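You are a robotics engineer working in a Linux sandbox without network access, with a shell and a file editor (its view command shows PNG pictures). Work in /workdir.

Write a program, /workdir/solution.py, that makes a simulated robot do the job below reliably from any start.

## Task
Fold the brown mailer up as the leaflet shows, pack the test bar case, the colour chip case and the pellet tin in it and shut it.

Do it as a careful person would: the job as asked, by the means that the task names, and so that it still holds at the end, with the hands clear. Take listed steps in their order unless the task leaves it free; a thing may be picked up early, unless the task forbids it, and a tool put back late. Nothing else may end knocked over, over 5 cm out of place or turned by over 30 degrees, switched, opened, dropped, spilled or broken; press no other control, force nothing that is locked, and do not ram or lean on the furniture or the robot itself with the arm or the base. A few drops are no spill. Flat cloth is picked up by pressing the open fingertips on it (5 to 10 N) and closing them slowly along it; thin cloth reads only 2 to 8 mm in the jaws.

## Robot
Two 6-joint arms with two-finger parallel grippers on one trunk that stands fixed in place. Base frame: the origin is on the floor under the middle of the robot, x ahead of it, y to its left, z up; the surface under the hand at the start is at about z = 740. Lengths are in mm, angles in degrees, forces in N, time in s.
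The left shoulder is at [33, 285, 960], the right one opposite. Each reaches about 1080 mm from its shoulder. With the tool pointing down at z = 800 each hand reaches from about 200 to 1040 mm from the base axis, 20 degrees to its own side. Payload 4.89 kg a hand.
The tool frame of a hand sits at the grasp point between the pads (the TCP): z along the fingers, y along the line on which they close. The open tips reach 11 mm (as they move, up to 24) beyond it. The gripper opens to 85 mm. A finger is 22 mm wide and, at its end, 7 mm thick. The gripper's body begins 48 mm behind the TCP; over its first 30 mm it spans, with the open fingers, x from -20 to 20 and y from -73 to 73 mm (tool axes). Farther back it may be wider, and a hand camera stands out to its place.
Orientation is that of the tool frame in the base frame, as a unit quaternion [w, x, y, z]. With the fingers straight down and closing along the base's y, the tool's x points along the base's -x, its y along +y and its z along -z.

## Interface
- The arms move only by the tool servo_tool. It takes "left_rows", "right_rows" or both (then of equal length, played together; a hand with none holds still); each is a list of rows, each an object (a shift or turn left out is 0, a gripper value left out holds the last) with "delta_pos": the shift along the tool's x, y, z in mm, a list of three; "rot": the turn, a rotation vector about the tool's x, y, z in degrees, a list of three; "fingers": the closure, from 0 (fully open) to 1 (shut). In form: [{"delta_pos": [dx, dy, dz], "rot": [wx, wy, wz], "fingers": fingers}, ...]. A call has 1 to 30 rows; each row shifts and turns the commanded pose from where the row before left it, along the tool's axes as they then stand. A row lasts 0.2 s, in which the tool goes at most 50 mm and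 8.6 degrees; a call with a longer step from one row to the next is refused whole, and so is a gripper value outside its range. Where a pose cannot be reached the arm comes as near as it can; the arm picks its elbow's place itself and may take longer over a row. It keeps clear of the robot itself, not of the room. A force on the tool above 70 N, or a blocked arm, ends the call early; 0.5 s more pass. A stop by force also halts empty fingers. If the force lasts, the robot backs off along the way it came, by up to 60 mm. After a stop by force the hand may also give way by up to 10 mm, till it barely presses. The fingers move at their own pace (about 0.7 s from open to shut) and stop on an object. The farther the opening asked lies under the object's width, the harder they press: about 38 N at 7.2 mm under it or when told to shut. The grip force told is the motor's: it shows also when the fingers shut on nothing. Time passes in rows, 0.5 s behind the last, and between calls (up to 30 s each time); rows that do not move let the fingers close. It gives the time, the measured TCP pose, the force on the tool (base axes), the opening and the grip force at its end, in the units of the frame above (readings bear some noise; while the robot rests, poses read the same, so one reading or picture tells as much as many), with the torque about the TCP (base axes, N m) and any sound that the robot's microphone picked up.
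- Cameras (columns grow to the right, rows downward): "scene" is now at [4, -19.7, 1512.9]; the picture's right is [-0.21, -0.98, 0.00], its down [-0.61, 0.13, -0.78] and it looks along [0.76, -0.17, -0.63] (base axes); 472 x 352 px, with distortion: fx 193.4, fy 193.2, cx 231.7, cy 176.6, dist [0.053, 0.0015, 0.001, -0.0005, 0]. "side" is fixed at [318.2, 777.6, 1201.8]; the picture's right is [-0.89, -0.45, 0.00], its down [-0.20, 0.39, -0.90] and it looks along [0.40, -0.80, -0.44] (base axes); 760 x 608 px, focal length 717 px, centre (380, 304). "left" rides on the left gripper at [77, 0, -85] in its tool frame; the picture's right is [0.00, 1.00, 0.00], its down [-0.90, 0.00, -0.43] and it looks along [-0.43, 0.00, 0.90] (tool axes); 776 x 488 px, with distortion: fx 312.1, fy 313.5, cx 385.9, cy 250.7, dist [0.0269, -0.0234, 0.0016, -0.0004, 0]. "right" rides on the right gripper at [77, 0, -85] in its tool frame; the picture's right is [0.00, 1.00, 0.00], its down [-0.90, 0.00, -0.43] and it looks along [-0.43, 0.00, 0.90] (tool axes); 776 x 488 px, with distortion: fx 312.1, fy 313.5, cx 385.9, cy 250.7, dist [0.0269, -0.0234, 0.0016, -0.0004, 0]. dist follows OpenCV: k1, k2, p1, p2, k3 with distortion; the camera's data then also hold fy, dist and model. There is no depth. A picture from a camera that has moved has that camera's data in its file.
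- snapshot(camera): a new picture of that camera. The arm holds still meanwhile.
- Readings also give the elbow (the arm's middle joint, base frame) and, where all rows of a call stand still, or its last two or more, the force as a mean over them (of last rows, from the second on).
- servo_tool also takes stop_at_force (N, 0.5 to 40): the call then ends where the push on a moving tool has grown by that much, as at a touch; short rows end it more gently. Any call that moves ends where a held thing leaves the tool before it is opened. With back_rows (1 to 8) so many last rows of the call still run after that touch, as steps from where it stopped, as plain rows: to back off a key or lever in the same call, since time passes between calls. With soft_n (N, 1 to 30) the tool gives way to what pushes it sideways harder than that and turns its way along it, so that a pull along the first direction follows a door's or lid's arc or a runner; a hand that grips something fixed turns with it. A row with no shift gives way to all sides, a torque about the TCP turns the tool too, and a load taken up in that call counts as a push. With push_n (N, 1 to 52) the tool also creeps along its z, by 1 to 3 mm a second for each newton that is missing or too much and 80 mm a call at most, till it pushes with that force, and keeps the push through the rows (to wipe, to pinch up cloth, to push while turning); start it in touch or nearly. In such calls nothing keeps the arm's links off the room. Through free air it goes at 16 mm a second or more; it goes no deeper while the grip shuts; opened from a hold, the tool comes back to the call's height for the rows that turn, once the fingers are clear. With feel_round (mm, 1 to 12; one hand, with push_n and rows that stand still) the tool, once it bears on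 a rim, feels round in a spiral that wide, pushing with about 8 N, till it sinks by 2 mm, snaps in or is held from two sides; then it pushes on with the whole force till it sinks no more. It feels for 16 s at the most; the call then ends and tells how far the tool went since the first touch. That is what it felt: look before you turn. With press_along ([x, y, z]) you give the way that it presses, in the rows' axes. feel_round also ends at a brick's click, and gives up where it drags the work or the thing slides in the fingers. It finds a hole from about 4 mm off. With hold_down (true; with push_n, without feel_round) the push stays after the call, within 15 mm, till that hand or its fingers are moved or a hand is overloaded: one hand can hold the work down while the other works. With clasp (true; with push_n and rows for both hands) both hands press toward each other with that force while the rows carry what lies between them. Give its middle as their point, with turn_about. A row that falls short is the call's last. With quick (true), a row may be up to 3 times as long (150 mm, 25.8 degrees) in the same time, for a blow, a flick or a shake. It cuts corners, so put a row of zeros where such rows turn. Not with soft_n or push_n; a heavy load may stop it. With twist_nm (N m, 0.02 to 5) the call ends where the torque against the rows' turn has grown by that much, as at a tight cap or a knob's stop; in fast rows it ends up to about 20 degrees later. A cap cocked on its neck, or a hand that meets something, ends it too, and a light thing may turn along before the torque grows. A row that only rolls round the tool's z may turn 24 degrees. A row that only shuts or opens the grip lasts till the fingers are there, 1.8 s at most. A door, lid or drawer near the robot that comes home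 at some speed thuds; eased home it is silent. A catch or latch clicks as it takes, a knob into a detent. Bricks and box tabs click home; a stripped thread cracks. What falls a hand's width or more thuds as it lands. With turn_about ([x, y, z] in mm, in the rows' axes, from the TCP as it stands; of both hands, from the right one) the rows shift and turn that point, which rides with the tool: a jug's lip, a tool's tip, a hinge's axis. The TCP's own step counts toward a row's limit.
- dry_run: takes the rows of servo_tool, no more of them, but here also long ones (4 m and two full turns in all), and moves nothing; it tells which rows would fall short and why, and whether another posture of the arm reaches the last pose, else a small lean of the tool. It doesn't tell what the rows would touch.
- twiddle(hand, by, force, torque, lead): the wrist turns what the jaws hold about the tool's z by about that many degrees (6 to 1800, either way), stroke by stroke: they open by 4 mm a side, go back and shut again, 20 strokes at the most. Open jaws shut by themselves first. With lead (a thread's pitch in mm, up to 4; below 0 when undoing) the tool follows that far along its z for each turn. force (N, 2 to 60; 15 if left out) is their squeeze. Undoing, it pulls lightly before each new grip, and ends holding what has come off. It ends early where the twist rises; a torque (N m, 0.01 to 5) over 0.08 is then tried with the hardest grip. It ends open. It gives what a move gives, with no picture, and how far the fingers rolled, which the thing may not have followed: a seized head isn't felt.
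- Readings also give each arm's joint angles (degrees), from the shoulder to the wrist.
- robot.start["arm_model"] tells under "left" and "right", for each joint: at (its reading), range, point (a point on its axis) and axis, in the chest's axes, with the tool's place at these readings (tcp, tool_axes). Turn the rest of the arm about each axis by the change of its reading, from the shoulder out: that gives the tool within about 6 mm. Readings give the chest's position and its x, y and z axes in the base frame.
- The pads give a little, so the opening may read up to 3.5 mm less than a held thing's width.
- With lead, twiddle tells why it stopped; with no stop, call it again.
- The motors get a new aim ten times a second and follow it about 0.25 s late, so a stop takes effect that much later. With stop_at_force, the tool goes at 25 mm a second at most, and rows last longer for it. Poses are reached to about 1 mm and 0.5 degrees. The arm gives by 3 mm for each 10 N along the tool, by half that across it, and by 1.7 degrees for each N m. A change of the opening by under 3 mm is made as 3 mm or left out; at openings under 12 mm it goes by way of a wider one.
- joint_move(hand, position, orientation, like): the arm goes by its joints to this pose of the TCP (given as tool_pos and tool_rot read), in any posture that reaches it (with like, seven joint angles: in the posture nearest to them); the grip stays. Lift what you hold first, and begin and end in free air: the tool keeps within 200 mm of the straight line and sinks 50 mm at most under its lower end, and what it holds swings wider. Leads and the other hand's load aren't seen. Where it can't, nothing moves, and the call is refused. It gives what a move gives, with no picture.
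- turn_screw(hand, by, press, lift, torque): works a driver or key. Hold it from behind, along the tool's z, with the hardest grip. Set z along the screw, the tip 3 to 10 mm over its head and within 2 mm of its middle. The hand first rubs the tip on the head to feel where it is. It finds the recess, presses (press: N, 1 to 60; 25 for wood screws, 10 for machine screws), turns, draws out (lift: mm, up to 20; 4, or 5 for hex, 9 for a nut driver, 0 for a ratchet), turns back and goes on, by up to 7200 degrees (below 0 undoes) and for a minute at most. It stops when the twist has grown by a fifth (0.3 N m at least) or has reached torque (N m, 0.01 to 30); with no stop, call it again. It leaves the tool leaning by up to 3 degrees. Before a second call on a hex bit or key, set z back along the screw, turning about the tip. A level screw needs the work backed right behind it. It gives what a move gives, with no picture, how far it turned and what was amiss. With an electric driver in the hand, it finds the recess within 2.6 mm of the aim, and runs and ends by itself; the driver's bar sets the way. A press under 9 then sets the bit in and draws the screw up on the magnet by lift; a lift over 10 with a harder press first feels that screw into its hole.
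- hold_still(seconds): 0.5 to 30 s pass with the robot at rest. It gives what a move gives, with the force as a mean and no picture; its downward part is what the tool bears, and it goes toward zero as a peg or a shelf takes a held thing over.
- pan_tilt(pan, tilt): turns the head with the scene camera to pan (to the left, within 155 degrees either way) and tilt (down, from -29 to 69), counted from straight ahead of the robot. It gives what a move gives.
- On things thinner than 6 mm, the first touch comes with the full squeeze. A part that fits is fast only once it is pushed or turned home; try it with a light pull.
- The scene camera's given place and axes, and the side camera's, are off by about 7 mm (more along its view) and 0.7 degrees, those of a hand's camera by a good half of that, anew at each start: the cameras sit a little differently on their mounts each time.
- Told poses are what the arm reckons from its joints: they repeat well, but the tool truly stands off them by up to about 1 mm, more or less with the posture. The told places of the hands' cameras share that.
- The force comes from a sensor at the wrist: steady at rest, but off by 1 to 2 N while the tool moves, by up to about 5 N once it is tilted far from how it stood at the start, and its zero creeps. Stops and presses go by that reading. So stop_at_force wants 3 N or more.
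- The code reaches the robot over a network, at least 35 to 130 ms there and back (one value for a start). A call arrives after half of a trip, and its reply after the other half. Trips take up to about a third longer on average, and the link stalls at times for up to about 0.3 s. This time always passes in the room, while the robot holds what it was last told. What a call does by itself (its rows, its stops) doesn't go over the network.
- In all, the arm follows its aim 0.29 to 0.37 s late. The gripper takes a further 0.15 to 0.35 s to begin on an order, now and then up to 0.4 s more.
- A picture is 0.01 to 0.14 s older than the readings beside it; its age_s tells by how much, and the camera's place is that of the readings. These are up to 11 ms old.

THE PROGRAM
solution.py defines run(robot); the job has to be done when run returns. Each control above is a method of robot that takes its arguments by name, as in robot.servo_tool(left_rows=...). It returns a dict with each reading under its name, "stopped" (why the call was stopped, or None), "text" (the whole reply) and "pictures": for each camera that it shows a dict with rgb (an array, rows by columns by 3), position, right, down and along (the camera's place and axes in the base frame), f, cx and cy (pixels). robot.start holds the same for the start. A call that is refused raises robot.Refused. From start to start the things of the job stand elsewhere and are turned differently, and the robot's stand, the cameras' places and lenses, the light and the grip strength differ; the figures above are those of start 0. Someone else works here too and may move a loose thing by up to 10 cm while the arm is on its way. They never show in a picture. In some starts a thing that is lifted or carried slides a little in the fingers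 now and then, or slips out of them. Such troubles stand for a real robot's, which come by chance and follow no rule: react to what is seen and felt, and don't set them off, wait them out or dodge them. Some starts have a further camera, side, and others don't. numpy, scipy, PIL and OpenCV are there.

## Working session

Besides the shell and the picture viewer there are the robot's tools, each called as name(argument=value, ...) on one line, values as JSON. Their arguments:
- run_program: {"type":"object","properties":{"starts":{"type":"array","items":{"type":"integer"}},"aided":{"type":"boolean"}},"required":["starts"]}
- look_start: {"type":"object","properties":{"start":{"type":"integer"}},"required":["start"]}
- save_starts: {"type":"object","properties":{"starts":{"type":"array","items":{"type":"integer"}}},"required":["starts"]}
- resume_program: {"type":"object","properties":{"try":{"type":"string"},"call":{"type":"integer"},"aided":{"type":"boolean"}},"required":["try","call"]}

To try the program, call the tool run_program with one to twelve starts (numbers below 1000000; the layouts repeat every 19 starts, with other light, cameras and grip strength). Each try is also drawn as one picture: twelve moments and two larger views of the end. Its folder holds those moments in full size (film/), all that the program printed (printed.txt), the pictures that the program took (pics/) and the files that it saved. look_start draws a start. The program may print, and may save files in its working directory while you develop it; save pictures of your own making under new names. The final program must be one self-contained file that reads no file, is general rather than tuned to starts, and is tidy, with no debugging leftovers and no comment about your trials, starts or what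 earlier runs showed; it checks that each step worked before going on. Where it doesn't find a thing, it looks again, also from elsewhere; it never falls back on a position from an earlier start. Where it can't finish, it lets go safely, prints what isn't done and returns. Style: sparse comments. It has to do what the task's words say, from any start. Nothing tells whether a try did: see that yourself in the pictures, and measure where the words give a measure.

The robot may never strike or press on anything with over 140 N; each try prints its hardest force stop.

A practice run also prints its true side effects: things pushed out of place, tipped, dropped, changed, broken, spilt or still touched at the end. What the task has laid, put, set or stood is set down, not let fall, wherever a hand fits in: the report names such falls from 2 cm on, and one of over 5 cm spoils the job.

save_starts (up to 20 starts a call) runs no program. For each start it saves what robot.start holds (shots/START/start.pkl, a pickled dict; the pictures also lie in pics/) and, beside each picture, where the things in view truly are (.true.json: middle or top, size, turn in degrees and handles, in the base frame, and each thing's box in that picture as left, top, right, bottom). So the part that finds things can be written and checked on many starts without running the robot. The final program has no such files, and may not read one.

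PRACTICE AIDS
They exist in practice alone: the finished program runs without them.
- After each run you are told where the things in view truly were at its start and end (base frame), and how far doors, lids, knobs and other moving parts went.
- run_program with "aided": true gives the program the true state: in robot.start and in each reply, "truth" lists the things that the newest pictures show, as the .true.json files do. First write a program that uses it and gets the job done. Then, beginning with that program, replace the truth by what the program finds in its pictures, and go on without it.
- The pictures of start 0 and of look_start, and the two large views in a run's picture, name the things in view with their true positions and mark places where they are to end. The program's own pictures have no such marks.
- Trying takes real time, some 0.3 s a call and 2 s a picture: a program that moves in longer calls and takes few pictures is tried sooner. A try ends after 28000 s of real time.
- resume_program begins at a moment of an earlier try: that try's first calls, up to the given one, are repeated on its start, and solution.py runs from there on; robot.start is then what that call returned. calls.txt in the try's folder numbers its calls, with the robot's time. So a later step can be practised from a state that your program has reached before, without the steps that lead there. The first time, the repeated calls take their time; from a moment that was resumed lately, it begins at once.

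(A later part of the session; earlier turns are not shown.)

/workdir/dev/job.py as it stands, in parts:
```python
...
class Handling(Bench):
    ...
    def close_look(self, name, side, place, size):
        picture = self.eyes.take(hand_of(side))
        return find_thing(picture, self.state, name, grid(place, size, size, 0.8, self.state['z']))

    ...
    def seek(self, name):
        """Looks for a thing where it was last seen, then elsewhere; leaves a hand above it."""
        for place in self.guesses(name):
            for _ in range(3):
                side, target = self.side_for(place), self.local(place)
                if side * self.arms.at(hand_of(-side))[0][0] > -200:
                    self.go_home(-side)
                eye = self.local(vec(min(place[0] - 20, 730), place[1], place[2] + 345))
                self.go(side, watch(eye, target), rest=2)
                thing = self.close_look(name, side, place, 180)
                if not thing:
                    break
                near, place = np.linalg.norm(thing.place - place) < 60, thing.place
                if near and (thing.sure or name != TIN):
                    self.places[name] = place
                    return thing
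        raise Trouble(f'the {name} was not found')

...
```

```bash
cd /workdir && sed -i '/global SC; SC=/d' dev/see.py && sed -i 's/if near and (thing.sure or name != TIN):/if near:/' dev/job.py && sed -i 's/grid(place, size, size, 0.8, self/grid(place, size, size, 0.9, self/' dev/job.py
./B
```

```text
(no output)
```

run_program(starts=[1,3,6,16], aided=true)

```text
start 1: the program ran to its end; ended at 604 s after 259 calls; force stops 0; side effects: none; picture: runs/035_start1/film.png
truly, at the start (base frame, mm): brown mailer middle [780.0, 50.0, 742.0], turned 138.0 degrees; test bar case middle [644.0, 333.0, 749.0], turned -128.0 degrees; brown mailer inside top [777.0, 47.0, 743.0], turned 138.0 degrees; colour chip case middle [790.0, 301.0, 748.0], turned -125.0 degrees; pellet tin middle [684.0, -355.0, 749.0], turned -7.0 degrees; brown mailer tuck flap middle [610.0, -142.0, 742.0], turned to -0.0 degrees (shut 90.0, open 0.0); brown mailer right front ear middle [748.0, 195.0, 742.0], turned to -0.0 degrees (shut 90.0, open 0.0); brown mailer left lid wing middle [747.0, -154.0, 742.0], turned to 0.0 degrees (shut 90.0, open 0.0); brown mailer right inner wall middle [631.0, 182.0, 741.0], turned to 0.0 degrees (shut 90.0, open 0.0); brown mailer lid middle [664.0, -80.0, 742.0], turned to 0.0 degrees (shut 90.0, open 0.0); brown mailer right wall top middle [657.0, 160.0, 741.0], turned to 0.0 degrees (shut 90.0, open 0.0); brown mailer right outer wall middle [683.0, 137.0, 742.0], turned to -0.0 degrees (shut 90.0, open 0.0); brown mailer left back ear middle [812.0, -94.0, 741.0], turned to 0.0 degrees (shut 90.0, open 0.0); brown mailer right lid wing middle [582.0, -7.0, 742.0], turned to 0.0 degrees (shut 90.0, open 0.0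); brown mailer back wall middle [722.0, -16.0, 741.0], turned to 0.0 degrees (shut 90.0, open 0.0); brown mailer front wall middle [838.0, 116.0, 742.0], turned to -0.0 degrees (shut 90.0, open 0.0)
truly, at the end (base frame, mm): brown mailer middle [626.0, 4.0, 742.0], turned -90.0 degrees; test bar case middle [647.0, 398.0, 749.0], turned -128.0 degrees; brown mailer inside top [630.0, 4.0, 743.0], turned -90.0 degrees; colour chip case middle [807.0, 359.0, 748.0], turned -125.0 degrees; pellet tin middle [687.0, -382.0, 749.0], turned -7.0 degrees; brown mailer right inner wall middle [625.0, -195.0, 742.0], turned to -0.1 degrees (shut 90.0, open 0.0); brown mailer left inner wall middle [626.0, 203.0, 741.0], turned to 1.3 degrees (shut 90.0, open 0.0); brown mailer right front ear middle [557.0, -112.0, 772.0], turned to -31.3 degrees (shut 90.0, open 0.0); brown mailer left front ear middle [557.0, 121.0, 772.0], turned to -31.3 degrees (shut 90.0, open 0.0); brown mailer right wall top middle [625.0, -161.0, 742.0], turned to -0.2 degrees (shut 90.0, open 0.0); brown mailer left wall top middle [626.0, 169.0, 742.0], turned to -1.3 degrees (shut 90.0, open 0.0); brown mailer right outer wall middle [625.0, -126.0, 742.0], turned to 0.1 degrees (shut 90.0, open 0.0); brown mailer left outer wall middle [626.0, 134.0, 742.0], turned to -0.0 degrees (shut 90.0, open 0.0); brown mailer right back ear middle [712.0, -116.0, 742.0], turned to 0.1 degrees (shut 90.0, open 0.0); brown mailer left back ear middle [713.0, 124.0, 742.0], turned to 1.3 degrees (shut 90.0, open 0.0); brown mailer front wall middle [570.0, 4.0, 773.0], turned to 91.3 degrees (shut 90.0, open 0.0)
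truly, parts that move: brown mailer tuck flap turns from 90 (shut) to 0 (open) degrees: -0 at the start, -0 to 0.5 on the way, 0.5 at the end; brown mailer right front ear turns from 90 (shut) to 0 (open) degrees: -0 at the start, -59.1 to 0.2 on the way, -31.3 at the end; brown mailer left lid wing turns from 90 (shut) to 0 (open) degrees: 0 at the start, 0 to 0.3 on the way, 0.3 at the end; brown mailer right inner wall turns from 90 (shut) to 0 (open) degrees: 0 at the start, -0.1 to 0.3 on the way, -0.1 at the end; brown mailer lid turns from 90 (shut) to 0 (open) degrees: 0 at the start, 0 to 0.5 on the way, 0.2 at the end; brown mailer right wall top turns from 90 (shut) to 0 (open) degrees: 0 at the start, -0.2 to 0 on the way, -0.2 at the end; brown mailer right outer wall turns from 90 (shut) to 0 (open) degrees: -0 at the start, -0.1 to 0.1 on the way, 0.1 at the end; brown mailer left back ear turns from 90 (shut) to 0 (open) degrees: 0 at the start, 0 to 1.4 on the way, 1.3 at the end

start 3: the program ran to its end; ended at 549 s after 209 calls; force stops 0; side effects: none; picture: runs/035_start3/film.png
truly, at the start (base frame, mm): brown mailer middle [554.0, -22.0, 741.0], turned -89.0 degrees; test bar case middle [461.0, 320.0, 749.0], turned 12.0 degrees; brown mailer inside top [558.0, -22.0, 743.0], turned -89.0 degrees; colour chip case middle [763.0, 309.0, 748.0], turned -124.0 degrees; pellet tin middle [725.0, -374.0, 749.0], turned 35.0 degrees; brown mailer right inner wall middle [557.0, -221.0, 741.0], turned to 0.0 degrees (shut 90.0, open 0.0); brown mailer right wall top middle [557.0, -187.0, 741.0], turned to 0.0 degrees (shut 90.0, open 0.0); brown mailer right back ear middle [643.0, -140.0, 741.0], turned to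 0.0 degrees (shut 90.0, open 0.0); brown mailer right outer wall middle [556.0, -152.0, 741.0], turned to -0.0 degrees (shut 90.0, open 0.0); brown mailer right lid wing middle [731.0, -129.0, 741.0], turned to 0.0 degrees (shut 90.0, open 0.0); brown mailer right front ear middle [470.0, -143.0, 741.0], turned to -0.0 degrees (shut 90.0, open 0.0); brown mailer left inner wall middle [551.0, 177.0, 741.0], turned to 0.0 degrees (shut 90.0, open 0.0); brown mailer back wall middle [642.0, -20.0, 741.0], turned to -0.0 degrees (shut 90.0, open 0.0); brown mailer left wall top middle [552.0, 143.0, 741.0], turned to 0.0 degrees (shut 90.0, open 0.0); brown mailer lid middle [729.0, -19.0, 741.0], turned to -0.0 degrees (shut 90.0, open 0.0); brown mailer front wall middle [467.0, -23.0, 741.0], turned to 0.0 degrees (shut 90.0, open 0.0)
truly, at the end (base frame, mm): brown mailer middle [557.0, -5.0, 742.0], turned -88.0 degrees; test bar case middle [471.0, 378.0, 749.0], turned 12.0 degrees; brown mailer inside top [561.0, -5.0, 743.0], turned -88.0 degrees; colour chip case middle [763.0, 309.0, 748.0], turned -124.0 degrees; pellet tin middle [725.0, -374.0, 749.0], turned 35.0 degrees; brown mailer right inner wall middle [564.0, -204.0, 742.0], turned to -0.1 degrees (shut 90.0, open 0.0); brown mailer left inner wall middle [551.0, 194.0, 742.0], turned to 1.2 degrees (shut 90.0, open 0.0); brown mailer left front ear middle [484.0, 108.0, 773.0], turned to -36.5 degrees (shut 90.0, open 0.0); brown mailer right front ear middle [491.0, -122.0, 773.0], turned to -36.5 degrees (shut 90.0, open 0.0); brown mailer right wall top middle [562.0, -170.0, 742.0], turned to -0.2 degrees (shut 90.0, open 0.0); brown mailer left wall top middle [552.0, 160.0, 742.0], turned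 to -1.1 degrees (shut 90.0, open 0.0); brown mailer right outer wall middle [561.0, -135.0, 742.0], turned to 0.1 degrees (shut 90.0, open 0.0); brown mailer left outer wall middle [553.0, 125.0, 742.0], turned to -0.1 degrees (shut 90.0, open 0.0); brown mailer right back ear middle [648.0, -122.0, 742.0], turned to -0.0 degrees (shut 90.0, open 0.0); brown mailer left back ear middle [640.0, 118.0, 742.0], turned to 1.2 degrees (shut 90.0, open 0.0); brown mailer front wall middle [502.0, -7.0, 773.0], turned to 92.8 degrees (shut 90.0, open 0.0)
truly, parts that move: brown mailer right inner wall turns from 90 (shut) to 0 (open) degrees: 0 at the start, -0.1 to 0.4 on the way, -0.1 at the end; brown mailer right wall top turns from 90 (shut) to 0 (open) degrees: 0 at the start, -0.4 to 0 on the way, -0.2 at the end; brown mailer right back ear turns from 90 (shut) to 0 (open) degrees: 0 at the start, 0 to 0.1 on the way, -0 at the end; brown mailer right outer wall turns from 90 (shut) to 0 (open) degrees: -0 at the start, -0 to 0.1 on the way, 0.1 at the end; brown mailer right lid wing turns from 90 (shut) to 0 (open) degrees: 0 at the start, 0 to 0 on the way, 0 at the end; brown mailer right front ear turns from 90 (shut) to 0 (open) degrees: -0 at the start, -67.3 to -0 on the way, -36.5 at the end; brown mailer left inner wall turns from 90 (shut) to 0 (open) degrees: 0 at the start, 0 to 1.8 on the way, 1.2 at the end; brown mailer back wall turns from 90 (shut) to 0 (open) degrees: -0 at the start, -0.4 to 0.1 on the way, -0.2 at the end

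start 6: the program ran to its end; ended at 618 s after 261 calls; force stops 0; side effects: none; picture: runs/035_start6/film.png
truly, at the start (base frame, mm): brown mailer middle [704.0, 81.0, 741.0], turned -105.0 degrees; test bar case middle [737.0, 376.0, 749.0], turned 59.0 degrees; brown mailer inside top [708.0, 80.0, 743.0], turned -105.0 degrees; colour chip case middle [880.0, 384.0, 748.0], turned 151.0 degrees; pellet tin middle [916.0, -157.0, 749.0], turned 161.0 degrees; brown mailer right inner wall middle [651.0, -111.0, 741.0], turned to 0.0 degrees (shut 90.0, open 0.0); brown mailer right front ear middle [589.0, -12.0, 741.0], turned to -0.0 degrees (shut 90.0, open 0.0); brown mailer right wall top middle [660.0, -78.0, 741.0], turned to 0.0 degrees (shut 90.0, open 0.0); brown mailer left inner wall middle [756.0, 273.0, 741.0], turned to 0.0 degrees (shut 90.0, open 0.0); brown mailer left front ear middle [652.0, 220.0, 741.0], turned to -0.0 degrees (shut 90.0, open 0.0); brown mailer right outer wall middle [670.0, -44.0, 741.0], turned to -0.0 degrees (shut 90.0, open 0.0); brown mailer left wall top middle [747.0, 240.0, 741.0], turned to 0.0 degrees (shut 90.0, open 0.0); brown mailer left outer wall middle [738.0, 206.0, 741.0], turned to -0.0 degrees (shut 90.0, open 0.0); brown mailer right back ear middle [756.0, -58.0, 741.0], turned to 0.0 degrees (shut 90.0, open 0.0); brown mailer front wall middle [619.0, 104.0, 741.0], turned to 0.0 degrees (shut 90.0, open 0.0); brown mailer left back ear middle [819.0, 174.0, 741.0], turned to 0.0 degrees (shut 90.0, open 0.0)
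truly, at the end (base frame, mm): brown mailer middle [642.0, 3.0, 742.0], turned -89.0 degrees; test bar case middle [672.0, 459.0, 749.0], turned 59.0 degrees; brown mailer inside top [646.0, 3.0, 743.0], turned -89.0 degrees; colour chip case middle [831.0, 459.0, 748.0], turned 151.0 degrees; pellet tin middle [852.0, -302.0, 749.0], turned 161.0 degrees; brown mailer right inner wall middle [645.0, -196.0, 742.0], turned to 0.0 degrees (shut 90.0, open 0.0); brown mailer left inner wall middle [638.0, 202.0, 742.0], turned to 1.1 degrees (shut 90.0, open 0.0); brown mailer right front ear middle [574.0, -114.0, 772.0], turned to -34.2 degrees (shut 90.0, open 0.0); brown mailer left front ear middle [570.0, 117.0, 772.0], turned to -34.2 degrees (shut 90.0, open 0.0); brown mailer right wall top middle [645.0, -162.0, 742.0], turned to -0.1 degrees (shut 90.0, open 0.0); brown mailer left wall top middle [639.0, 168.0, 742.0], turned to -1.0 degrees (shut 90.0, open 0.0); brown mailer right outer wall middle [644.0, -127.0, 742.0], turned to -0.1 degrees (shut 90.0, open 0.0); brown mailer left outer wall middle [639.0, 133.0, 742.0], turned to -0.1 degrees (shut 90.0, open 0.0); brown mailer right back ear middle [731.0, -116.0, 742.0], turned to 0.1 degrees (shut 90.0, open 0.0); brown mailer left back ear middle [726.0, 124.0, 742.0], turned to 1.2 degrees (shut 90.0, open 0.0); brown mailer front wall middle [586.0, 2.0, 773.0], turned to 91.9 degrees (shut 90.0, open 0.0)
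truly, parts that move: brown mailer right inner wall turns from 90 (shut) to 0 (open) degrees: 0 at the start, 0 to 0.4 on the way, 0 at the end; brown mailer right front ear turns from 90 (shut) to 0 (open) degrees: -0 at the start, -63.5 to -0 on the way, -34.2 at the end; brown mailer right wall top turns from 90 (shut) to 0 (open) degrees: 0 at the start, -0.3 to 0 on the way, -0.1 at the end; brown mailer left inner wall turns from 90 (shut) to 0 (open) degrees: 0 at the start, 0 to 1.7 on the way, 1.1 at the end; brown mailer left front ear turns from 90 (shut) to 0 (open) degrees: -0 at the start, -63.5 to 0.1 on the way, -34.2 at the end; brown mailer right outer wall turns from 90 (shut) to 0 (open) degrees: -0 at the start, -0.1 to 0.1 on the way, -0.1 at the end; brown mailer left wall top turns from 90 (shut) to 0 (open) degrees: 0 at the start, -1.4 to 0 on the way, -1 at the end; brown mailer left outer wall turns from 90 (shut) to 0 (open) degrees: -0 at the start, -0.6 to 0.1 on the way, -0.1 at the end

start 16: the program ran to its end; ended at 463 s after 198 calls; force stops 0; side effects: none; picture: runs/035_start16/film.png
truly, at the start (base frame, mm): brown mailer middle [746.0, -75.0, 741.0], turned -80.0 degrees; test bar case middle [827.0, 257.0, 749.0], turned 159.0 degrees; brown mailer inside top [750.0, -74.0, 743.0], turned -80.0 degrees; colour chip case middle [638.0, 304.0, 748.0], turned 90.0 degrees; pellet tin middle [703.0, -449.0, 749.0], turned -30.0 degrees; brown mailer right inner wall middle [781.0, -271.0, 741.0], turned to 0.0 degrees (shut 90.0, open 0.0); brown mailer right wall top middle [775.0, -237.0, 741.0], turned to 0.0 degrees (shut 90.0, open 0.0); brown mailer right front ear middle [682.0,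 -208.0, 741.0], turned to -0.0 degrees (shut 90.0, open 0.0); brown mailer right outer wall middle [769.0, -203.0, 741.0], turned to -0.0 degrees (shut 90.0, open 0.0); brown mailer left inner wall middle [711.0, 121.0, 741.0], turned to 0.0 degrees (shut 90.0, open 0.0); brown mailer right back ear middle [853.0, -178.0, 741.0], turned to 0.0 degrees (shut 90.0, open 0.0); brown mailer left wall top middle [717.0, 88.0, 741.0], turned to 0.0 degrees (shut 90.0, open 0.0); brown mailer front wall middle [660.0, -90.0, 741.0], turned to 0.0 degrees (shut 90.0, open 0.0); brown mailer left front ear middle [640.0, 28.0, 741.0], turned to -0.0 degrees (shut 90.0, open 0.0); brown mailer left outer wall middle [724.0, 53.0, 741.0], turned to -0.0 degrees (shut 90.0, open 0.0); brown mailer right lid wing middle [938.0, -153.0, 741.0], turned to 0.0 degrees (shut 90.0, open 0.0)
truly, at the end (base frame, mm): brown mailer middle [642.0, 1.0, 742.0], turned -89.0 degrees; test bar case middle [824.0, 359.0, 749.0], turned 159.0 degrees; brown mailer inside top [646.0, 1.0, 743.0], turned -89.0 degrees; colour chip case middle [645.0, 380.0, 748.0], turned 90.0 degrees; pellet tin middle [703.0, -449.0, 749.0], turned -30.0 degrees; brown mailer right inner wall middle [646.0, -199.0, 742.0], turned to -0.1 degrees (shut 90.0, open 0.0); brown mailer left inner wall middle [639.0, 200.0, 742.0], turned to 1.3 degrees (shut 90.0, open 0.0); brown mailer right front ear middle [574.0, -116.0, 772.0], turned to -36.1 degrees (shut 90.0, open 0.0); brown mailer left front ear middle [570.0, 114.0, 772.0], turned to -36.1 degrees (shut 90.0, open 0.0); brown mailer right wall top middle [645.0, -164.0, 742.0], turned to -0.1 degrees (shut 90.0, open 0.0); brown mailer left wall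 top middle [639.0, 165.0, 742.0], turned to -1.2 degrees (shut 90.0, open 0.0); brown mailer right outer wall middle [645.0, -129.0, 742.0], turned to -0.0 degrees (shut 90.0, open 0.0); brown mailer left outer wall middle [640.0, 131.0, 742.0], turned to -0.1 degrees (shut 90.0, open 0.0); brown mailer right back ear middle [731.0, -118.0, 742.0], turned to 0.0 degrees (shut 90.0, open 0.0); brown mailer left back ear middle [727.0, 122.0, 742.0], turned to 1.3 degrees (shut 90.0, open 0.0); brown mailer front wall middle [587.0, 0.0, 773.0], turned to 92.2 degrees (shut 90.0, open 0.0)
truly, parts that move: brown mailer right inner wall turns from 90 (shut) to 0 (open) degrees: 0 at the start, -0.1 to 0.5 on the way, -0.1 at the end; brown mailer right wall top turns from 90 (shut) to 0 (open) degrees: 0 at the start, -0.5 to 0 on the way, -0.1 at the end; brown mailer right front ear turns from 90 (shut) to 0 (open) degrees: -0 at the start, -66.5 to -0 on the way, -36.1 at the end; brown mailer right outer wall turns from 90 (shut) to 0 (open) degrees: -0 at the start, -0.2 to 0.1 on the way, -0 at the end; brown mailer left inner wall turns from 90 (shut) to 0 (open) degrees: 0 at the start, 0 to 1.8 on the way, 1.3 at the end; brown mailer right back ear turns from 90 (shut) to 0 (open) degrees: 0 at the start, 0 to 0.1 on the way, 0 at the end; brown mailer left wall top turns from 90 (shut) to 0 (open) degrees: 0 at the start, -1.4 to 0 on the way, -1.2 at the end; brown mailer front wall turns from 90 (shut) to 0 (open) degrees: 0 at the start, 0 to 157.4 on the way, 92.2 at the end
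```

```bash
cd /workdir && ./L 035_start1 | grep -v "^  see" | head -52; grep -v "^   c" runs/035_start3/log.txt | sed -n '/back wall/,$p' | head -12; grep -A14 "STEP raise the back" runs/035_start3/log.txt | cut -c1-220; grep -A32 "STEP raise the back" runs/035_start3/log.txt | tail -18| cut -c1-220
```

```text
== 035_start1
STEP find the mailer call 0 t=0
  cal #16 q=1.00 at=[779.4  50.6 138.3] err=[-0.6  0.6  0.3] 
  z 739.8516711659523 [ -0.6   0.8 -12.6   0.   -0.2   0.1] [-1.8  2.  -3.3 -0.2  0.1 -0.6]
  spots edge 467 {'test': array([-6. , -1.8]), 'colo': array([-8. , -1.8]), 'pell': array([-2. ,  2.2])}
STEP make room beside the pellet tin call 19 t=36
STEP make room beside the test bar case call 34 t=61
  !! STOP 42 stopped in row 7 (left hand): the held thing left the tool; the commanded pose is now the measured one
make room beside the test bar case: stopped in row 7 (left hand): the held thing left the tool; the commanded pose is now the measured one
  look #50 q=0.99 at=[779.6  50.5 138.3] err=[-0.4  0.5  0.3] 
STEP make room beside the colour chip case call 55 t=95
STEP lay the mailer straight call 69 t=119
  look #72 q=0.99 at=[779.8  50.5 138.3] err=[-0.2  0.5  0.3] 
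  look #82 q=0.95 at=[634.1  34.7 195.6] err=[-0.9  0.7 -0.4] 
  look #91 q=0.97 at=[621.6  17.8 258.7] err=[-1.4  0.8 -0.3] 
  look #100 q=0.98 at=[619.    6.6 265.3] err=[-1.   0.6  0.3] 
  look #109 q=0.97 at=[616.9   2.4 268.1] err=[-1.1  0.4  0.1] 
STEP raise the front wall call 109 t=186
  look #115 q=0.92 at=[617.    2.7 268. ] err=[-1.   0.7  0. ] 
  look #131 q=0.87 at=[618.2   2.6 268.3] err=[-0.8  0.6  0.3] front=89/92 LFE=-30/-32 RFE=-31/-32
STEP raise the back wall call 131 t=251
  look #139 q=0.88 at=[616.4   3.3 268.3] err=[-0.6  0.3  0.3] 
  look #160 q=0.88 at=[618.1   3.6 268.6] err=[-0.9  0.6 -0.4] back=-1/-0 lid=1/0 LBE=0/0 RBE=1
raise the back wall: not yet done
  look #166 q=0.88 at=[618.4   3.1 268.5] err=[-0.6  0.1 -0.5] back=0 lid=0 LBE=1/0 RBE=1/0
  look #172 q=0.86 at=[618.3   3.1 268.6] err=[-0.7  0.1 -0.4] 
  look #196 q=0.89 at=[620.4   3.9 269. ] err=[-1.6  0.9 -0. ] back=-1/-0 lid=1/0 LBE=1/1 RBE=1
raise the back wall: not yet done
  look #202 q=0.88 at=[620.9   3.6 269. ] err=[-1.1  0.6 -0. ] back=-0 lid=0 LBE=1/1 RBE=0/0
  look #208 q=0.86 at=[620.9   4.  269. ] err=[-1.1  1.  -0. ] 
raise the back wall: the edge of the card was not felt
  look #226 q=0.88 at=[622.9   3.9 269.4] err=[-1.1 -0.1 -0.6] back=-0 lid=0 LBE=1/1 RBE=0/0
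  look #232 q=0.89 at=[623.    4.2 269.4] err=[-1.   0.2 -0.6] 
  look #256 q=0.90 at=[624.6   4.8 269.8] err=[-1.4  0.8 -0.2] back=-1/-0 lid=1/0 LBE=1/1 RBE=1
raise the back wall: not yet done
Not done: could not raise the back wall; the steps after it are left undone too.
END t=604 real=619
== 035_start16
STEP find the mailer call 0 t=0
  cal #16 q=1.00 at=[746.7 -75.5 -79.9] err=[ 0.7 -0.5  0.1] 
  z 739.7514791313673 [ 1.2 -0.   7.2  0.5  0.1 -0.3] [ 0.6  6.1 -4.5  0.3  0.4  0.2]
  spots edge 567 {'test': array([-9.9, -2.1]), 'colo': array([-4.9, -1.1]), 'pell': array([-1.9,  3.9])}
STEP make room beside the pellet tin call 19 t=36
STEP make room beside the colour chip case call 22 t=41
STEP make room beside the test bar case call 36 t=68
STEP lay the mailer straight call 50 t=90
  look #53 q=0.98 at=[746.6 -75.4 -79.9] err=[ 0.6 -0.4  0.1] 
  look #62 q=0.98 at=[719.7 -21.5 -87.7] err=[ 0.7 -0.5  0.3] 
STEP raise the front wall call 62 t=107
  look #68 q=0.91 at=[720.  -20.8 -87.8] err=[-0.   0.2  0.2] 
  look #84 q=0.85 at=[720.9 -20.6 -87.7] err=[-0.1  0.4  0.3] front=90/93 LFE=-34/-36 RFE=-36/-36
STEP draw the mailer nearer call 84 t=174
STEP raise the back wall call 73 t=151
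  look #81 q=0.88 at=[548.7  -7.3 -89.4] err=[ 0.7 -0.3 -0.4] 
  look #102 q=0.88 at=[550.7  -6.7 -89.2] err=[ 0.7  0.3 -0.2] back=0/-0 lid=0/0 LBE=-1/1 RBE=-0
raise the back wall: not yet done
  look #108 q=0.94 at=[551.4  -6.1 -89.3] err=[ 1.4  0.9 -0.3] back=-0 lid=1 LBE=-1/1 RBE=-1/0
  look #114 q=0.88 at=[551.4  -6.5 -89.2] err=[ 0.4  0.5 -0.2] 
  look #137 q=0.89 at=[553.2  -6.3 -88.9] err=[ 1.2 -0.3  0.1] back=0/-0 lid=0/0 LBE=-1/1 RBE=-0
raise the back wall: not yet done
  look #143 q=0.93 at=[554.   -5.4 -89. ] err=[1.  0.6 0. ] back=-1 lid=1 LBE=-0/1 RBE=-1/0
  look #149 q=0.87 at=[553.6  -5.7 -88.9] err=[0.6 0.3 0.1] 
  look #171 q=0.88 at=[555.   -5.3 -88.7] err=[1.  0.7 0.3] back=-0/-0 lid=0/0 LBE=-1/1 RBE=-0
raise the back wall: not yet done
STEP raise the back wall call 73 t=151
   c 74 servo t=154 l:[  1.6  31.7 112.3] F=[-0.9  1.3 -0.8] o=0.0  back=0 right back ear=0 left back ear=0 lid=-0
   c 75 servo t=158 l:[-269.3  -49.8  233.5] F=[-0.1  0.4 -0.4] o=39.9  right back ear=0 left back ear=0
   c 76 servo t=162 l:[-182.7    0.    95.5] F=[-0.7  1.1 -0.2] o=85.3  left back ear=0 back=0 lid=-0
   c 77 servo t=166 l:[-182.8   -0.1   25.2] F=[-0.2  1.6 -0.3] o=85.3  left back ear=0 back=0 lid=-0
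   c 78 servo t=168 l:[-182.9    0.    16.8] F=[-0.8  1.4  0.2] o=85.3 touch left back ear=0 back=-0 lid=0
   c 79 servo t=171 l:[-182.7    0.2   15.5] F=[ 1.  -9.3 51.6] o=85.7  left back ear=0 back=-0 lid=0
   c 80 servo t=172 r:[176.8  50.4 288.3] F=[-2.3 -1.2  2.4] o=84.8  left back ear=0 back=-0 lid=0
  look #81 q=0.88 at=[548.7  -7.3 -89.4] err=[ 0.7 -0.3 -0.4] 
   c 82 servo t=174 r:[270.7 -49.2 233.4] F=[ 0.3 -0.1  1.2] o=40.3  left back ear=0 back=-0 lid=0
   c 83 servo t=178 r:[ 49.1 250.5  20.8] F=[-0.5 -0.6  1. ] o=84.8  lid=0 left back ear=0 back=-0 right back ear=0
   c 84 servo t=180 r:[ 49.4 250.3  15.9] F=[-0.6 -1.   2.3] o=84.8 touch lid=0 left back ear=0 back=-0 right back ear=0
   c 85 servo t=181 r:[ 47.6 249.6  16.3] F=[ 0.8 -1.   3.8] o=85.3  lid=0 left back ear=0 back=-0 right back ear=0
   c 86 servo t=183 r:[ 41.1 250.   16.1] F=[ 3.6 -0.6  3.4] o=85.3  lid=0 left back ear=0 back=-0 right back ear=0
   c 87 servo t=185 r:[ 41.1 250.1  16.1] F=[ 3.5 -0.4  3.5] o=85.3  lid=0 left back ear=0 back=-0 right back ear=0
   c 88 servo t=186 r:[ 40.9 250.2  16.1] F=[4.9 1.1 1.7] o=85.3  lid=0 left back ear=0 back=-0 right back ear=0
   c 89 servo t=192 r:[ 37.8 200.9 134.2] F=[-0.6 -0.7  0.6] o=84.8  left back ear=1 lid=0 back=-0
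   c 90 servo t=196 r:[ 55.6 232.4  83.5] F=[-0.7 -0.6  0.8] o=84.8  left back ear=1 lid=0 back=-0 right back ear=0
   c 91 servo t=198 r:[ 85.6 245.5  80.4] F=[-3.2 -1.2  3.6] o=84.8  left back ear=1 lid=0 right back ear=0
   c 92 servo t=199 r:[ 75.  245.4  52.9] F=[-3.3 -1.7  3.8] o=84.8  left back ear=1 lid=0 right back ear=0 back=-0
   c 93 servo t=201 r:[ 49.8 245.4  52.8] F=[-2.6 -1.6  3.1] o=84.8  lid=0 left back ear=1 back=-0 right back ear=0
   c 94 servo t=208 r:[ 49.6 -85.8 174.9] F=[-3.3 -1.6  3.4] o=84.8  left back ear=1 back=-0
   c 95 servo t=210 r:[ 49.6 -85.8 174.9] F=[-3.2 -1.5  3.8] o=84.8  left back ear=1 back=-0
   c 96 servo t=214 r:[154.4 152.7 198.3] F=[-3.1 -1.1  3.6] o=84.8  left back ear=1 back=-0 right back ear=0
   c 97 servo t=218 r:[120.7 129.4  41. ] F=[-3.3 -1.4  4.1] o=0.0  right back ear=0 left back ear=1 back=-0 lid=0
   c 98 servo t=224 r:[70.1 20.8 42.3] F=[-1.9 -0.3  2.1] o=0.0  right back ear=0 left back ear=1 back=-0
   c 99 hold_ t=234 l:[-183.     4.    15.6] F=[ 0.7 -5.6 49.9] o=86.1 r:[70.  20.8 42.4] F=[-1.6  0.1  2.2] o=0.0  right back ear=0 left back ear=1 back=-0
   c 100 servo t=239 r:[290.2 110.5 140.3] F=[-3.6 -1.   3.4] o=0.0  left back ear=1 back=-0 right back ear=0
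   c 101 servo t=243 r:[177.2  51.4 287. ] F=[-1.8 -1.1  2.1] o=85.3  left back ear=1 back=-0 lid=0
  look #102 q=0.88 at=[550.7  -6.7 -89.2] err=[ 0.7  0.3 -0.2] back=0/-0 lid=0/0 LBE=-1/1 RBE=-0
raise the back wall: not yet done
   c 103 servo t=245 r:[270.  -48.8 232.7] F=[-0.4  0.2  0.3] o=40.3  left back ear=1 back=-0 lid=0
   c 104 servo t=248 l:[-181.8    1.5  105.5] F=[-0.5  1.2 -1.7] o=85.3  left back ear=1 back=-0
```

```bash
cd /workdir && ls dev_old; grep -n "def " dev_old/fold.py
```

```text
core.py
dbg.py
e1.py
e10.py
e11.py
e12.py
e13.py
e14.py
e2.py
e3.py
e4.py
e5.py
e6.py
e7.py
e8.py
e9.py
fold.py
fold_old1.py
lib0.py
lib1.py
m.py
model.py
see.py
util.py
v.py
3:def chain(hinge, lengths, angles):
10:    def __init__(self, arms):
13:    def home(self, side):
16:    def hold(self, side, u, v, R, force=45, drag=(0, 0, 0), via=(), gap=0):
23:    def let_go(self, side, height=90):
29:    def floor_at(self, hand, p, R, out):
37:    def preload(self, hand, at, out, force):
50:    def back_chain(self, angle, bend=11):
54:    def peg(self, angle, u=64):
60:    def start_back(self):
67:        def at(depth, angle=0):
85:    def front_wall(self):
93:        def at(depth, angle=0, u=25, R=R, behind=0):
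113:    def finish_back(self):
124:        def at(angle):
144:    def hold_inside(self, side):
148:    def leave_inside(self, side):
152:    def ear(self, side, end):
155:        def at(angle, out=0, up=0):
166:    def prime_side(self, side):
171:        def at(depth, slope=0):
184:    def side_up(self, side):
188:        def at(angle, length=46):
200:    def roll_over(self, side):
203:        def at(p, tilt, gap):
206:        def rising(angle, length):
211:        def rolling(slope):
235:    def lock(self, side):
244:    def pack(self, name, u):
283:    def hold_wall(self, side):
291:    def bend_tuck(self):
294:        def at(roll, gap=17, u=62):
310:    def wing(self, side):
313:        def at(angle, out=0, up=0):
324:    def shut(self):
327:        def at(lid, tuck, away=0):
```

```bash
cd /workdir && sed -n 28,143p dev_old/fold.py; grep -l start_back runs/*/solution.py | tr '\n' ' '
```

```text
    def floor_at(self, hand, p, R, out):
        """Lowers one fingertip onto the table at p; gives its height there."""
        arms = self.arms
        arms.move({hand: [pad(p + 50 * Z, R, out), pad(p + 6 * Z, R, out)]})
        if not arms.feel(hand, -12 * Z):
            raise Trouble('the table was not felt')
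        return (arms.at(hand)[0] - pad(p, R, out)[0])[2] - 0.4

    def preload(self, hand, at, out, force):
        """Pushes on a card's edge until the force is reached; gives the depth that it took."""
        arms = self.arms
        arms.move({hand: [at(-6)]}, step=2, rest=2)
        zero, depth = arms.force(hand), 1.0
        for _ in range(6):
            arms.move({hand: [at(depth)]}, step=2, rest=2)
            missing = force - (arms.force(hand) - zero) @ out
            if missing < 0.15 * force:
                return depth
            depth += min(missing / 3, 3.5)
        raise Trouble('the edge of the card was not felt')

    def back_chain(self, angle, bend=11):
        bend *= min(1, angle / 15)
        return chain(56.5, (63.1, 109.4, 21), (angle, bend, bend * 0.15))

    def peg(self, angle, u=64):
        (v, z), slope = self.back_chain(angle, 8)
        c, s = cs(slope)
        behind = 1.3 + 11 * s
        return pad(vec(u, v + behind * s, z - behind * c - 12 * np.clip((130 - slope) / 40, 0, 1)), lean(X, 55), X)

    def start_back(self):
        arms = self.arms
        R = lean(unit((-0.5, -1, 0)), 35)
        self.hold(-1, -40, -5, R, 50, via=[tip((-40, -5, 80), R)])
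        R = lean(X, 6)
        z0 = self.floor_at('right', vec(90, 250, 0), R, X)

        def at(depth, angle=0):
            (v, z), slope = self.back_chain(angle)
            return pad(vec(82 - depth, v, z - CARD / 2 + z0), rot(X, slope / 2) @ R, X)
        d = self.preload('right', at, X, 4.5)
        show(arms, 'edge')
        arms.move({'right': [at(d + a / 14, a) for a in span(1, 31, 2)]}, step=10, rest=4)
        truth(arms)
        arms.move({'right': [at(d + 1, a) for a in span(28, 16, 3)] + [at(-2, 14), at(-14, 14)]}, step=10)
        truth(arms)
        R = lean(X, 55)
        arms.move({'right': [pad(vec(*p), R, X) for p in ((100, 246, 40), (90, 246, 12), (64, 246, 12))]}, step=15)
        show(arms, 'under')
        arms.move({'right': [self.peg(a) for a in span(10, 105, 5)]}, step=20, rest=5)
        show(arms, 'top'); truth(arms)
        arms.move({'right': [self.peg(a) for a in span(100, 45, 5)] + [self.peg(42, 110), self.peg(42, 170)]})
        self.let_go(-1)
        truth(arms)

    def front_wall(self):
        arms = self.arms
        R = lean(-X, 33, -X)
        self.hold(-1, 15, 34, R, 50, -3 * Y, via=[tip((0, 0, 90), R), tip((15, 34, 60), R)])
        R = lean(-Y, 6, X)
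        arms.move({'right': [pad(vec(200, -128, 150), R, -Y)]})
        z0 = self.floor_at('right', vec(25, -128, 0), R, -Y)

        def at(depth, angle=0, u=25, R=R, behind=0):
            c, s = cs(angle)
            r = 63 - depth
            return pad(vec(u, -56.5 - r * c - behind * s, z0 + r * s - behind * c), R, -Y)
        d = self.preload('right', at, -Y, 15)
        show(arms, 'edge')
        arms.move({'right': [at(d, a) for a in span(2, 36, 2)]}, rest=4)
        truth(arms)
        arms.move({'right': [at(d * a / 36, a) for a in span(33, 18, 3)] + [at(-3, 16), at(-12, 16)]})
        truth(arms)
        R = lean(-Y, 35, X)
        arms.move({'right': [at(-12, 5, 50, R), at(9, 7, 50, R)]}, step=10)
        arms.move({'right': [at(11, a, 50, R, 2) for a in span(10, 163, 6)]})
        arms.wait(8)
        show(arms, 'top'); truth(arms)
        arms.move({'right': [at(11, a, 50, R, 2) for a in span(155, 75, 8)] + [at(-20, 75, 50, R, 2)]})
        arms.move({'right': [self.home(1)]})
        self.let_go(-1)
        truth(arms)

    def finish_back(self):
        arms = self.arms
        R = lean(-X, 30, -X)
        self.hold(-1, -178, 0, R, 50, via=[tip((-220, 0, 120), R, OPEN)], gap=OPEN)
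        show(arms, 'hold')
        arms.move({'right': [self.peg(35, 170), self.peg(35, 110), self.peg(35)]})
        arms.move({'right': [self.peg(a) for a in span(40, 134, 6)]}, step=20, rest=10)
        show(arms, 'top'); truth(arms)
        arms.move({'right': [self.peg(a) for a in span(128, 58, 7)] + [self.peg(58, 170)]})
        truth(arms)

        def at(angle):
            c, s = cs(angle)
            normal, late = vec(0, s, -c), np.clip((angle - 95) / 45, 0, 1)
            R = lean(vec(*cs(35 + 20 * late), 0), 65 - 32 * late, vec(*cs(20 * late - 55), 0))
            off = 1.3 + abs(normal @ R) @ (11, 5, 0)
            return tip(vec(72 - 10 * late, 56.5 + 50 * c, 1.3 + 50 * s) + normal * off, R)
        p, R, _ = at(50)
        arms.move({'right': [(p + (170, 40, 90), R, 0), (p + (110, 30, 10), R, 0), (p + (30, 20, 0), R, 0)]})
        truth(arms)
        for lo, hi in ((55, 100), (106, 140), (144, 150), (152, 157), (158, 161)):
            arms.move({'right': [at(a) for a in span(lo, hi, 6)]}, step=20, rest=2)
            show(arms, f'push{hi}'); truth(arms)
        arms.wait(8)
        show(arms, 'top'); truth(arms, 'side')
        arms.move({'right': [at(a) for a in span(150, 70, 8)] + [(p + (110, 0, 20), R, 0), (p + (200, 0, 100), R, 0)]})
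        arms.move({'right': [self.home(1)]})
        self.let_go(-1, 120)
        arms.move({'left': [self.home(-1)]})
        truth(arms)

runs/020_start3/solution.py runs/021_start3/solution.py runs/022_start3/solution.py runs/023_start3/solution.py runs/024_start3/solution.py runs/025_start3/solution.py runs/026_start3/solution.py runs/027_start3/solution.py runs/028_start3/solution.py runs/029_start3/solution.py runs/030_start3/solution.py runs/031_start3/solution.py runs/032_start1/solution.py runs/032_start11/solution.py runs/032_start15/solution.py runs/033_start1/solution.py 
```

```bash
cd /workdir && head -14 runs/020_start3/log.txt | cut -c1-200; for s in 1 6 16; do grep -A22 "STEP raise the back" runs/035_start$s/log.txt | grep -A7 "r:\[ 4[0-9].* 2[45].*  2[01]" | head -8 | cut -c1-150; echo; done;  grep -B1 -A8 "r:\[ 4[0-9].* 2[45].*  2[01]" runs/035_start3/log.txt | sed -n '12,50p' | cut -c1-150
```

```text
   frame [554. -22. 740.] -89.0
edge      #9 t=20 | l tip=[-40.1  -4.9   8. ] F=[-5.9 -6.7 49. ] o=0.0 | r tip=[ 40.7 250.2   6. ] F=[4.5 0.6 0.9] o=85.3 
   T  [555.0, -22.0, 741.0] -89.0 0 BW=28.6 FW=0.1 LBE=0.0 LFE=0.0 LIW=-0.0 LLW=0.0 LOW=0.1 LWT=-0.0 lid=12.7 RLW=-0.0 TF=2.0
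   T  [555.0, -22.0, 741.0] -89.0 0 BW=6.9 FW=0.1 LBE=0.0 LFE=0.0 LIW=-0.0 LOW=0.1 LWT=-0.0 lid=-1.8 RBE=-0.0 RLW=-0.0 TF=0.9
under     #12 t=32 | l tip=[-40.   -4.2   8. ] F=[-5.3 -4.  48.8] o=0.0 | r tip=[ 39.6 246.2  45.8] F=[-2.7 -1.8  2.9] o=85.3 
top       #13 t=38 | l tip=[-39.9  -4.1   8. ] F=[-5.8 -3.8 48.6] o=0.0 | r tip=[ 40.9  -1.1 215.4] F=[-3.5 -0.7  3.9] o=85.3 
   T  [555.0, -22.0, 741.0] -89.0 0 BW=106.7 FW=0.1 LBE=0.0 LFE=0.1 LIW=-0.0 LLW=0.0 LOW=0.1 LWT=-0.0 lid=8.5 RLW=-0.0 TF=0.9
   T  [555.0, -22.0, 741.0] -89.0 0 BW=49.3 FW=0.1 LBE=0.0 LFE=0.1 LIW=-0.0 LLW=0.0 LOW=0.1 LWT=-0.0 lid=0.9 RLW=-0.0 TF=0.9
   T  [555.0, -22.0, 741.0] -89.0 0 BW=49.3 FW=0.1 LBE=0.0 LFE=0.1 LIW=-0.0 LLW=0.0 LOW=0.1 LWT=-0.0 lid=0.9 RLW=-0.0 TF=0.9
   frame [555. -22. 740.] -89.0
edge      #27 t=68 | l tip=[15.3 36.1  8. ] F=[-1.6  0.3 47.5] o=0.0 | r tip=[ 25.2 -74.6   5.1] F=[ -0.6 -15.8   2.7] o=85.7 ERR[-0.3  6.5  1.1] 
   T  [557.0, -22.0, 741.0] -88.0 0 BW=49.0 FW=30.7 LBE=0.0 LFE=0.0 LLW=0.0 LOW=0.1 lid=0.8 RBE=-0.0 RFE=0.0 RLW=-0.0 ROW=0.1
   T  [557.0, -22.0, 741.0] -88.0 0 BW=49.0 FW=12.2 LBE=0.0 LFE=0.0 LLW=0.0 LOW=0.1 lid=0.8 RBE=-0.0 RFE=0.0 RLW=-0.0 ROW=0.1
top       #32 t=92 | l tip=[15.1 37.4  7.9] F=[-1.5  1.  49.6] o=0.0 | r tip=[50.  19.5 53.5] F=[ 0.6 -9.   6.3] o=86.3 
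   c 141 servo t=277 r:[ 47.7 249.7  21.5] F=[ 0.  -0.6 -0.6] o=85.2  lid=-0 left back ear=0 back=0 right back ear=0
   c 142 servo t=280 r:[ 47.9 250.2  16. ] F=[-0.8  0.2  1.1] o=85.2 touch lid=-0 left back ear=0 back=0 right back ear=0
   c 143 servo t=281 r:[ 47.6 249.7  15.6] F=[0.4 0.9 1.9] o=85.2  lid=-0 left back ear=0 back=0 right back ear=0
   c 144 servo t=283 r:[ 40.5 249.5  15.6] F=[2.3 0.3 2.2] o=85.2  lid=-0 left back ear=0 back=0 right back ear=0
   c 145 servo t=284 r:[ 40.3 249.5  15.6] F=[2.6 0.3 2.5] o=85.2  lid=-0 left back ear=0 back=0 right back ear=0
   c 146 servo t=286 r:[ 40.1 249.6  15.6] F=[4.5 0.9 0.8] o=85.2  lid=-0 left back ear=0 back=0 right back ear=0
   c 147 servo t=292 r:[ 37.  201.2 133.9] F=[-1.6 -1.5 -1.6] o=85.2  left back ear=0 lid=0 back=-0 right back ear=0
   c 148 servo t=296 r:[ 55.7 232.9  83.5] F=[ 0.1 -0.9 -1.1] o=85.2  left back ear=0 lid=0 back=-0 right back ear=0


   c 115 servo t=235 r:[ 47.2 249.3  21.9] F=[ 0.1 -0.2  0.2] o=85.2  lid=0 left back ear=0 back=-0 right back ear=0
   c 116 servo t=237 r:[ 47.4 249.4  16. ] F=[0.  0.  1.2] o=85.2 touch lid=0 left back ear=0 back=-0 right back ear=0
   c 117 servo t=238 r:[ 46.9 249.9  15.7] F=[0.  0.  0.9] o=85.2  lid=0 left back ear=0 back=-0 right back ear=0
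   c 118 servo t=240 r:[ 40.4 250.4  15.7] F=[ 1.  -0.1  0.4] o=85.2  lid=0 left back ear=0 back=-0 right back ear=0
   c 119 servo t=242 r:[ 40.1 250.2  15.9] F=[4.1 1.4 0.3] o=85.2  lid=0 left back ear=0 back=0 right back ear=0
   c 120 servo t=243 r:[ 40.  250.3  15.9] F=[4.1 1.7 0.1] o=85.2  lid=0 left back ear=0 back=0 right back ear=0
   c 121 servo t=244 r:[ 39.9 250.4  15.9] F=[3.7 2.3 0.4] o=85.2  lid=0 left back ear=0 back=0 right back ear=0
   c 122 servo t=246 r:[ 39.5 250.5  15.7] F=[4.1 2.8 0.2] o=85.2  lid=0 left back ear=0 back=-0 right back ear=0

   c 150 servo t=373 r:[269.5 -49.7 233.4] F=[ 0.3 -0.7 -0.1] o=39.7  left back ear=1 back=-0 lid=0
   c 151 servo t=377 r:[ 49.1 251.2  21.5] F=[-0.2 -0.3  0.4] o=84.8  lid=0 left back ear=1 back=-0 right back ear=0
   c 152 servo t=379 r:[ 48.9 251.1  16. ] F=[ 0.2 -0.8  1.4] o=85.3 touch lid=0 left back ear=1 back=-0 right back ear=0
   c 153 servo t=380 r:[ 47.7 249.7  16. ] F=[-0.  -0.3  0.8] o=84.8  lid=0 left back ear=1 back=-0 right back ear=0
   c 154 servo t=382 r:[ 41.4 249.8  15.7] F=[ 3.1 -1.4  0.9] o=85.3  lid=0 left back ear=1 back=-0 right back ear=0
   c 155 servo t=384 r:[ 40.7 250.3  16. ] F=[5.1 1.4 0.7] o=85.3  lid=0 left back ear=1 back=-0 right back ear=0
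   c 156 servo t=385 r:[ 40.5 250.4  16. ] F=[4.9 1.4 0.6] o=85.3  lid=0 left back ear=1 back=-0 right back ear=0
   c 157 servo t=387 r:[ 40.2 250.9  16. ] F=[6.1 2.4 0.1] o=85.3  lid=0 left back ear=1 back=-0 right back ear=0
   c 158 servo t=393 r:[ 36.5 201.  134.4] F=[-0.5 -0.8  0.1] o=84.8  left back ear=1 lid=0 back=-0
   c 159 servo t=396 r:[ 56.  232.3  84.1] F=[-0.6 -0.4  0.6] o=84.8  left back ear=1 lid=0 back=-0 right back ear=-0
--
   c 184 servo t=472 r:[270.1 -50.6 233.7] F=[ 0.4 -0.1  0.1] o=40.3  left back ear=1 back=-0 lid=0
   c 185 servo t=475 r:[ 49.2 249.4  21.5] F=[-0.1 -0.7  0.9] o=84.8  lid=0 left back ear=1 back=-0 right back ear=-0
   c 186 servo t=478 r:[ 49.  249.7  16.3] F=[ 0.1 -1.1  1.5] o=84.8 touch lid=0 left back ear=1 back=-0 right back ear=-0
   c 187 servo t=479 r:[ 47.5 249.9  16.4] F=[ 1.2 -0.7  1. ] o=84.8  lid=0 left back ear=1 back=-0 right back ear=-0
   c 188 servo t=481 r:[ 41.2 250.1  16. ] F=[ 2.8 -1.   2. ] o=85.3  lid=0 left back ear=1 back=-0 right back ear=-0
   c 189 servo t=482 r:[ 39.9 250.8  15.9] F=[5.4 0.7 0.4] o=85.3  lid=0 left back ear=1 back=-0 right back ear=-0
   c 190 servo t=484 r:[ 39.3 250.7  16. ] F=[5.1 2.9 0.6] o=85.3  lid=0 left back ear=1 back=-0 right back ear=0
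   c 191 servo t=485 r:[ 38.5 251.6  16. ] F=[6.8 2.3 0.6] o=85.3  lid=0 left back ear=1 back=-0 right back ear=0
   c 192 servo t=486 r:[ 38.3 251.7  16. ] F=[7.6 3.7 0.2] o=85.3  lid=0 left back ear=1 back=-0 right back ear=0
   c 193 servo t=492 r:[ 34.1 201.  134. ] F=[ 0.3 -1.2 -0.1] o=84.8  left back ear=1 lid=0 back=-0 right back ear=-0
```

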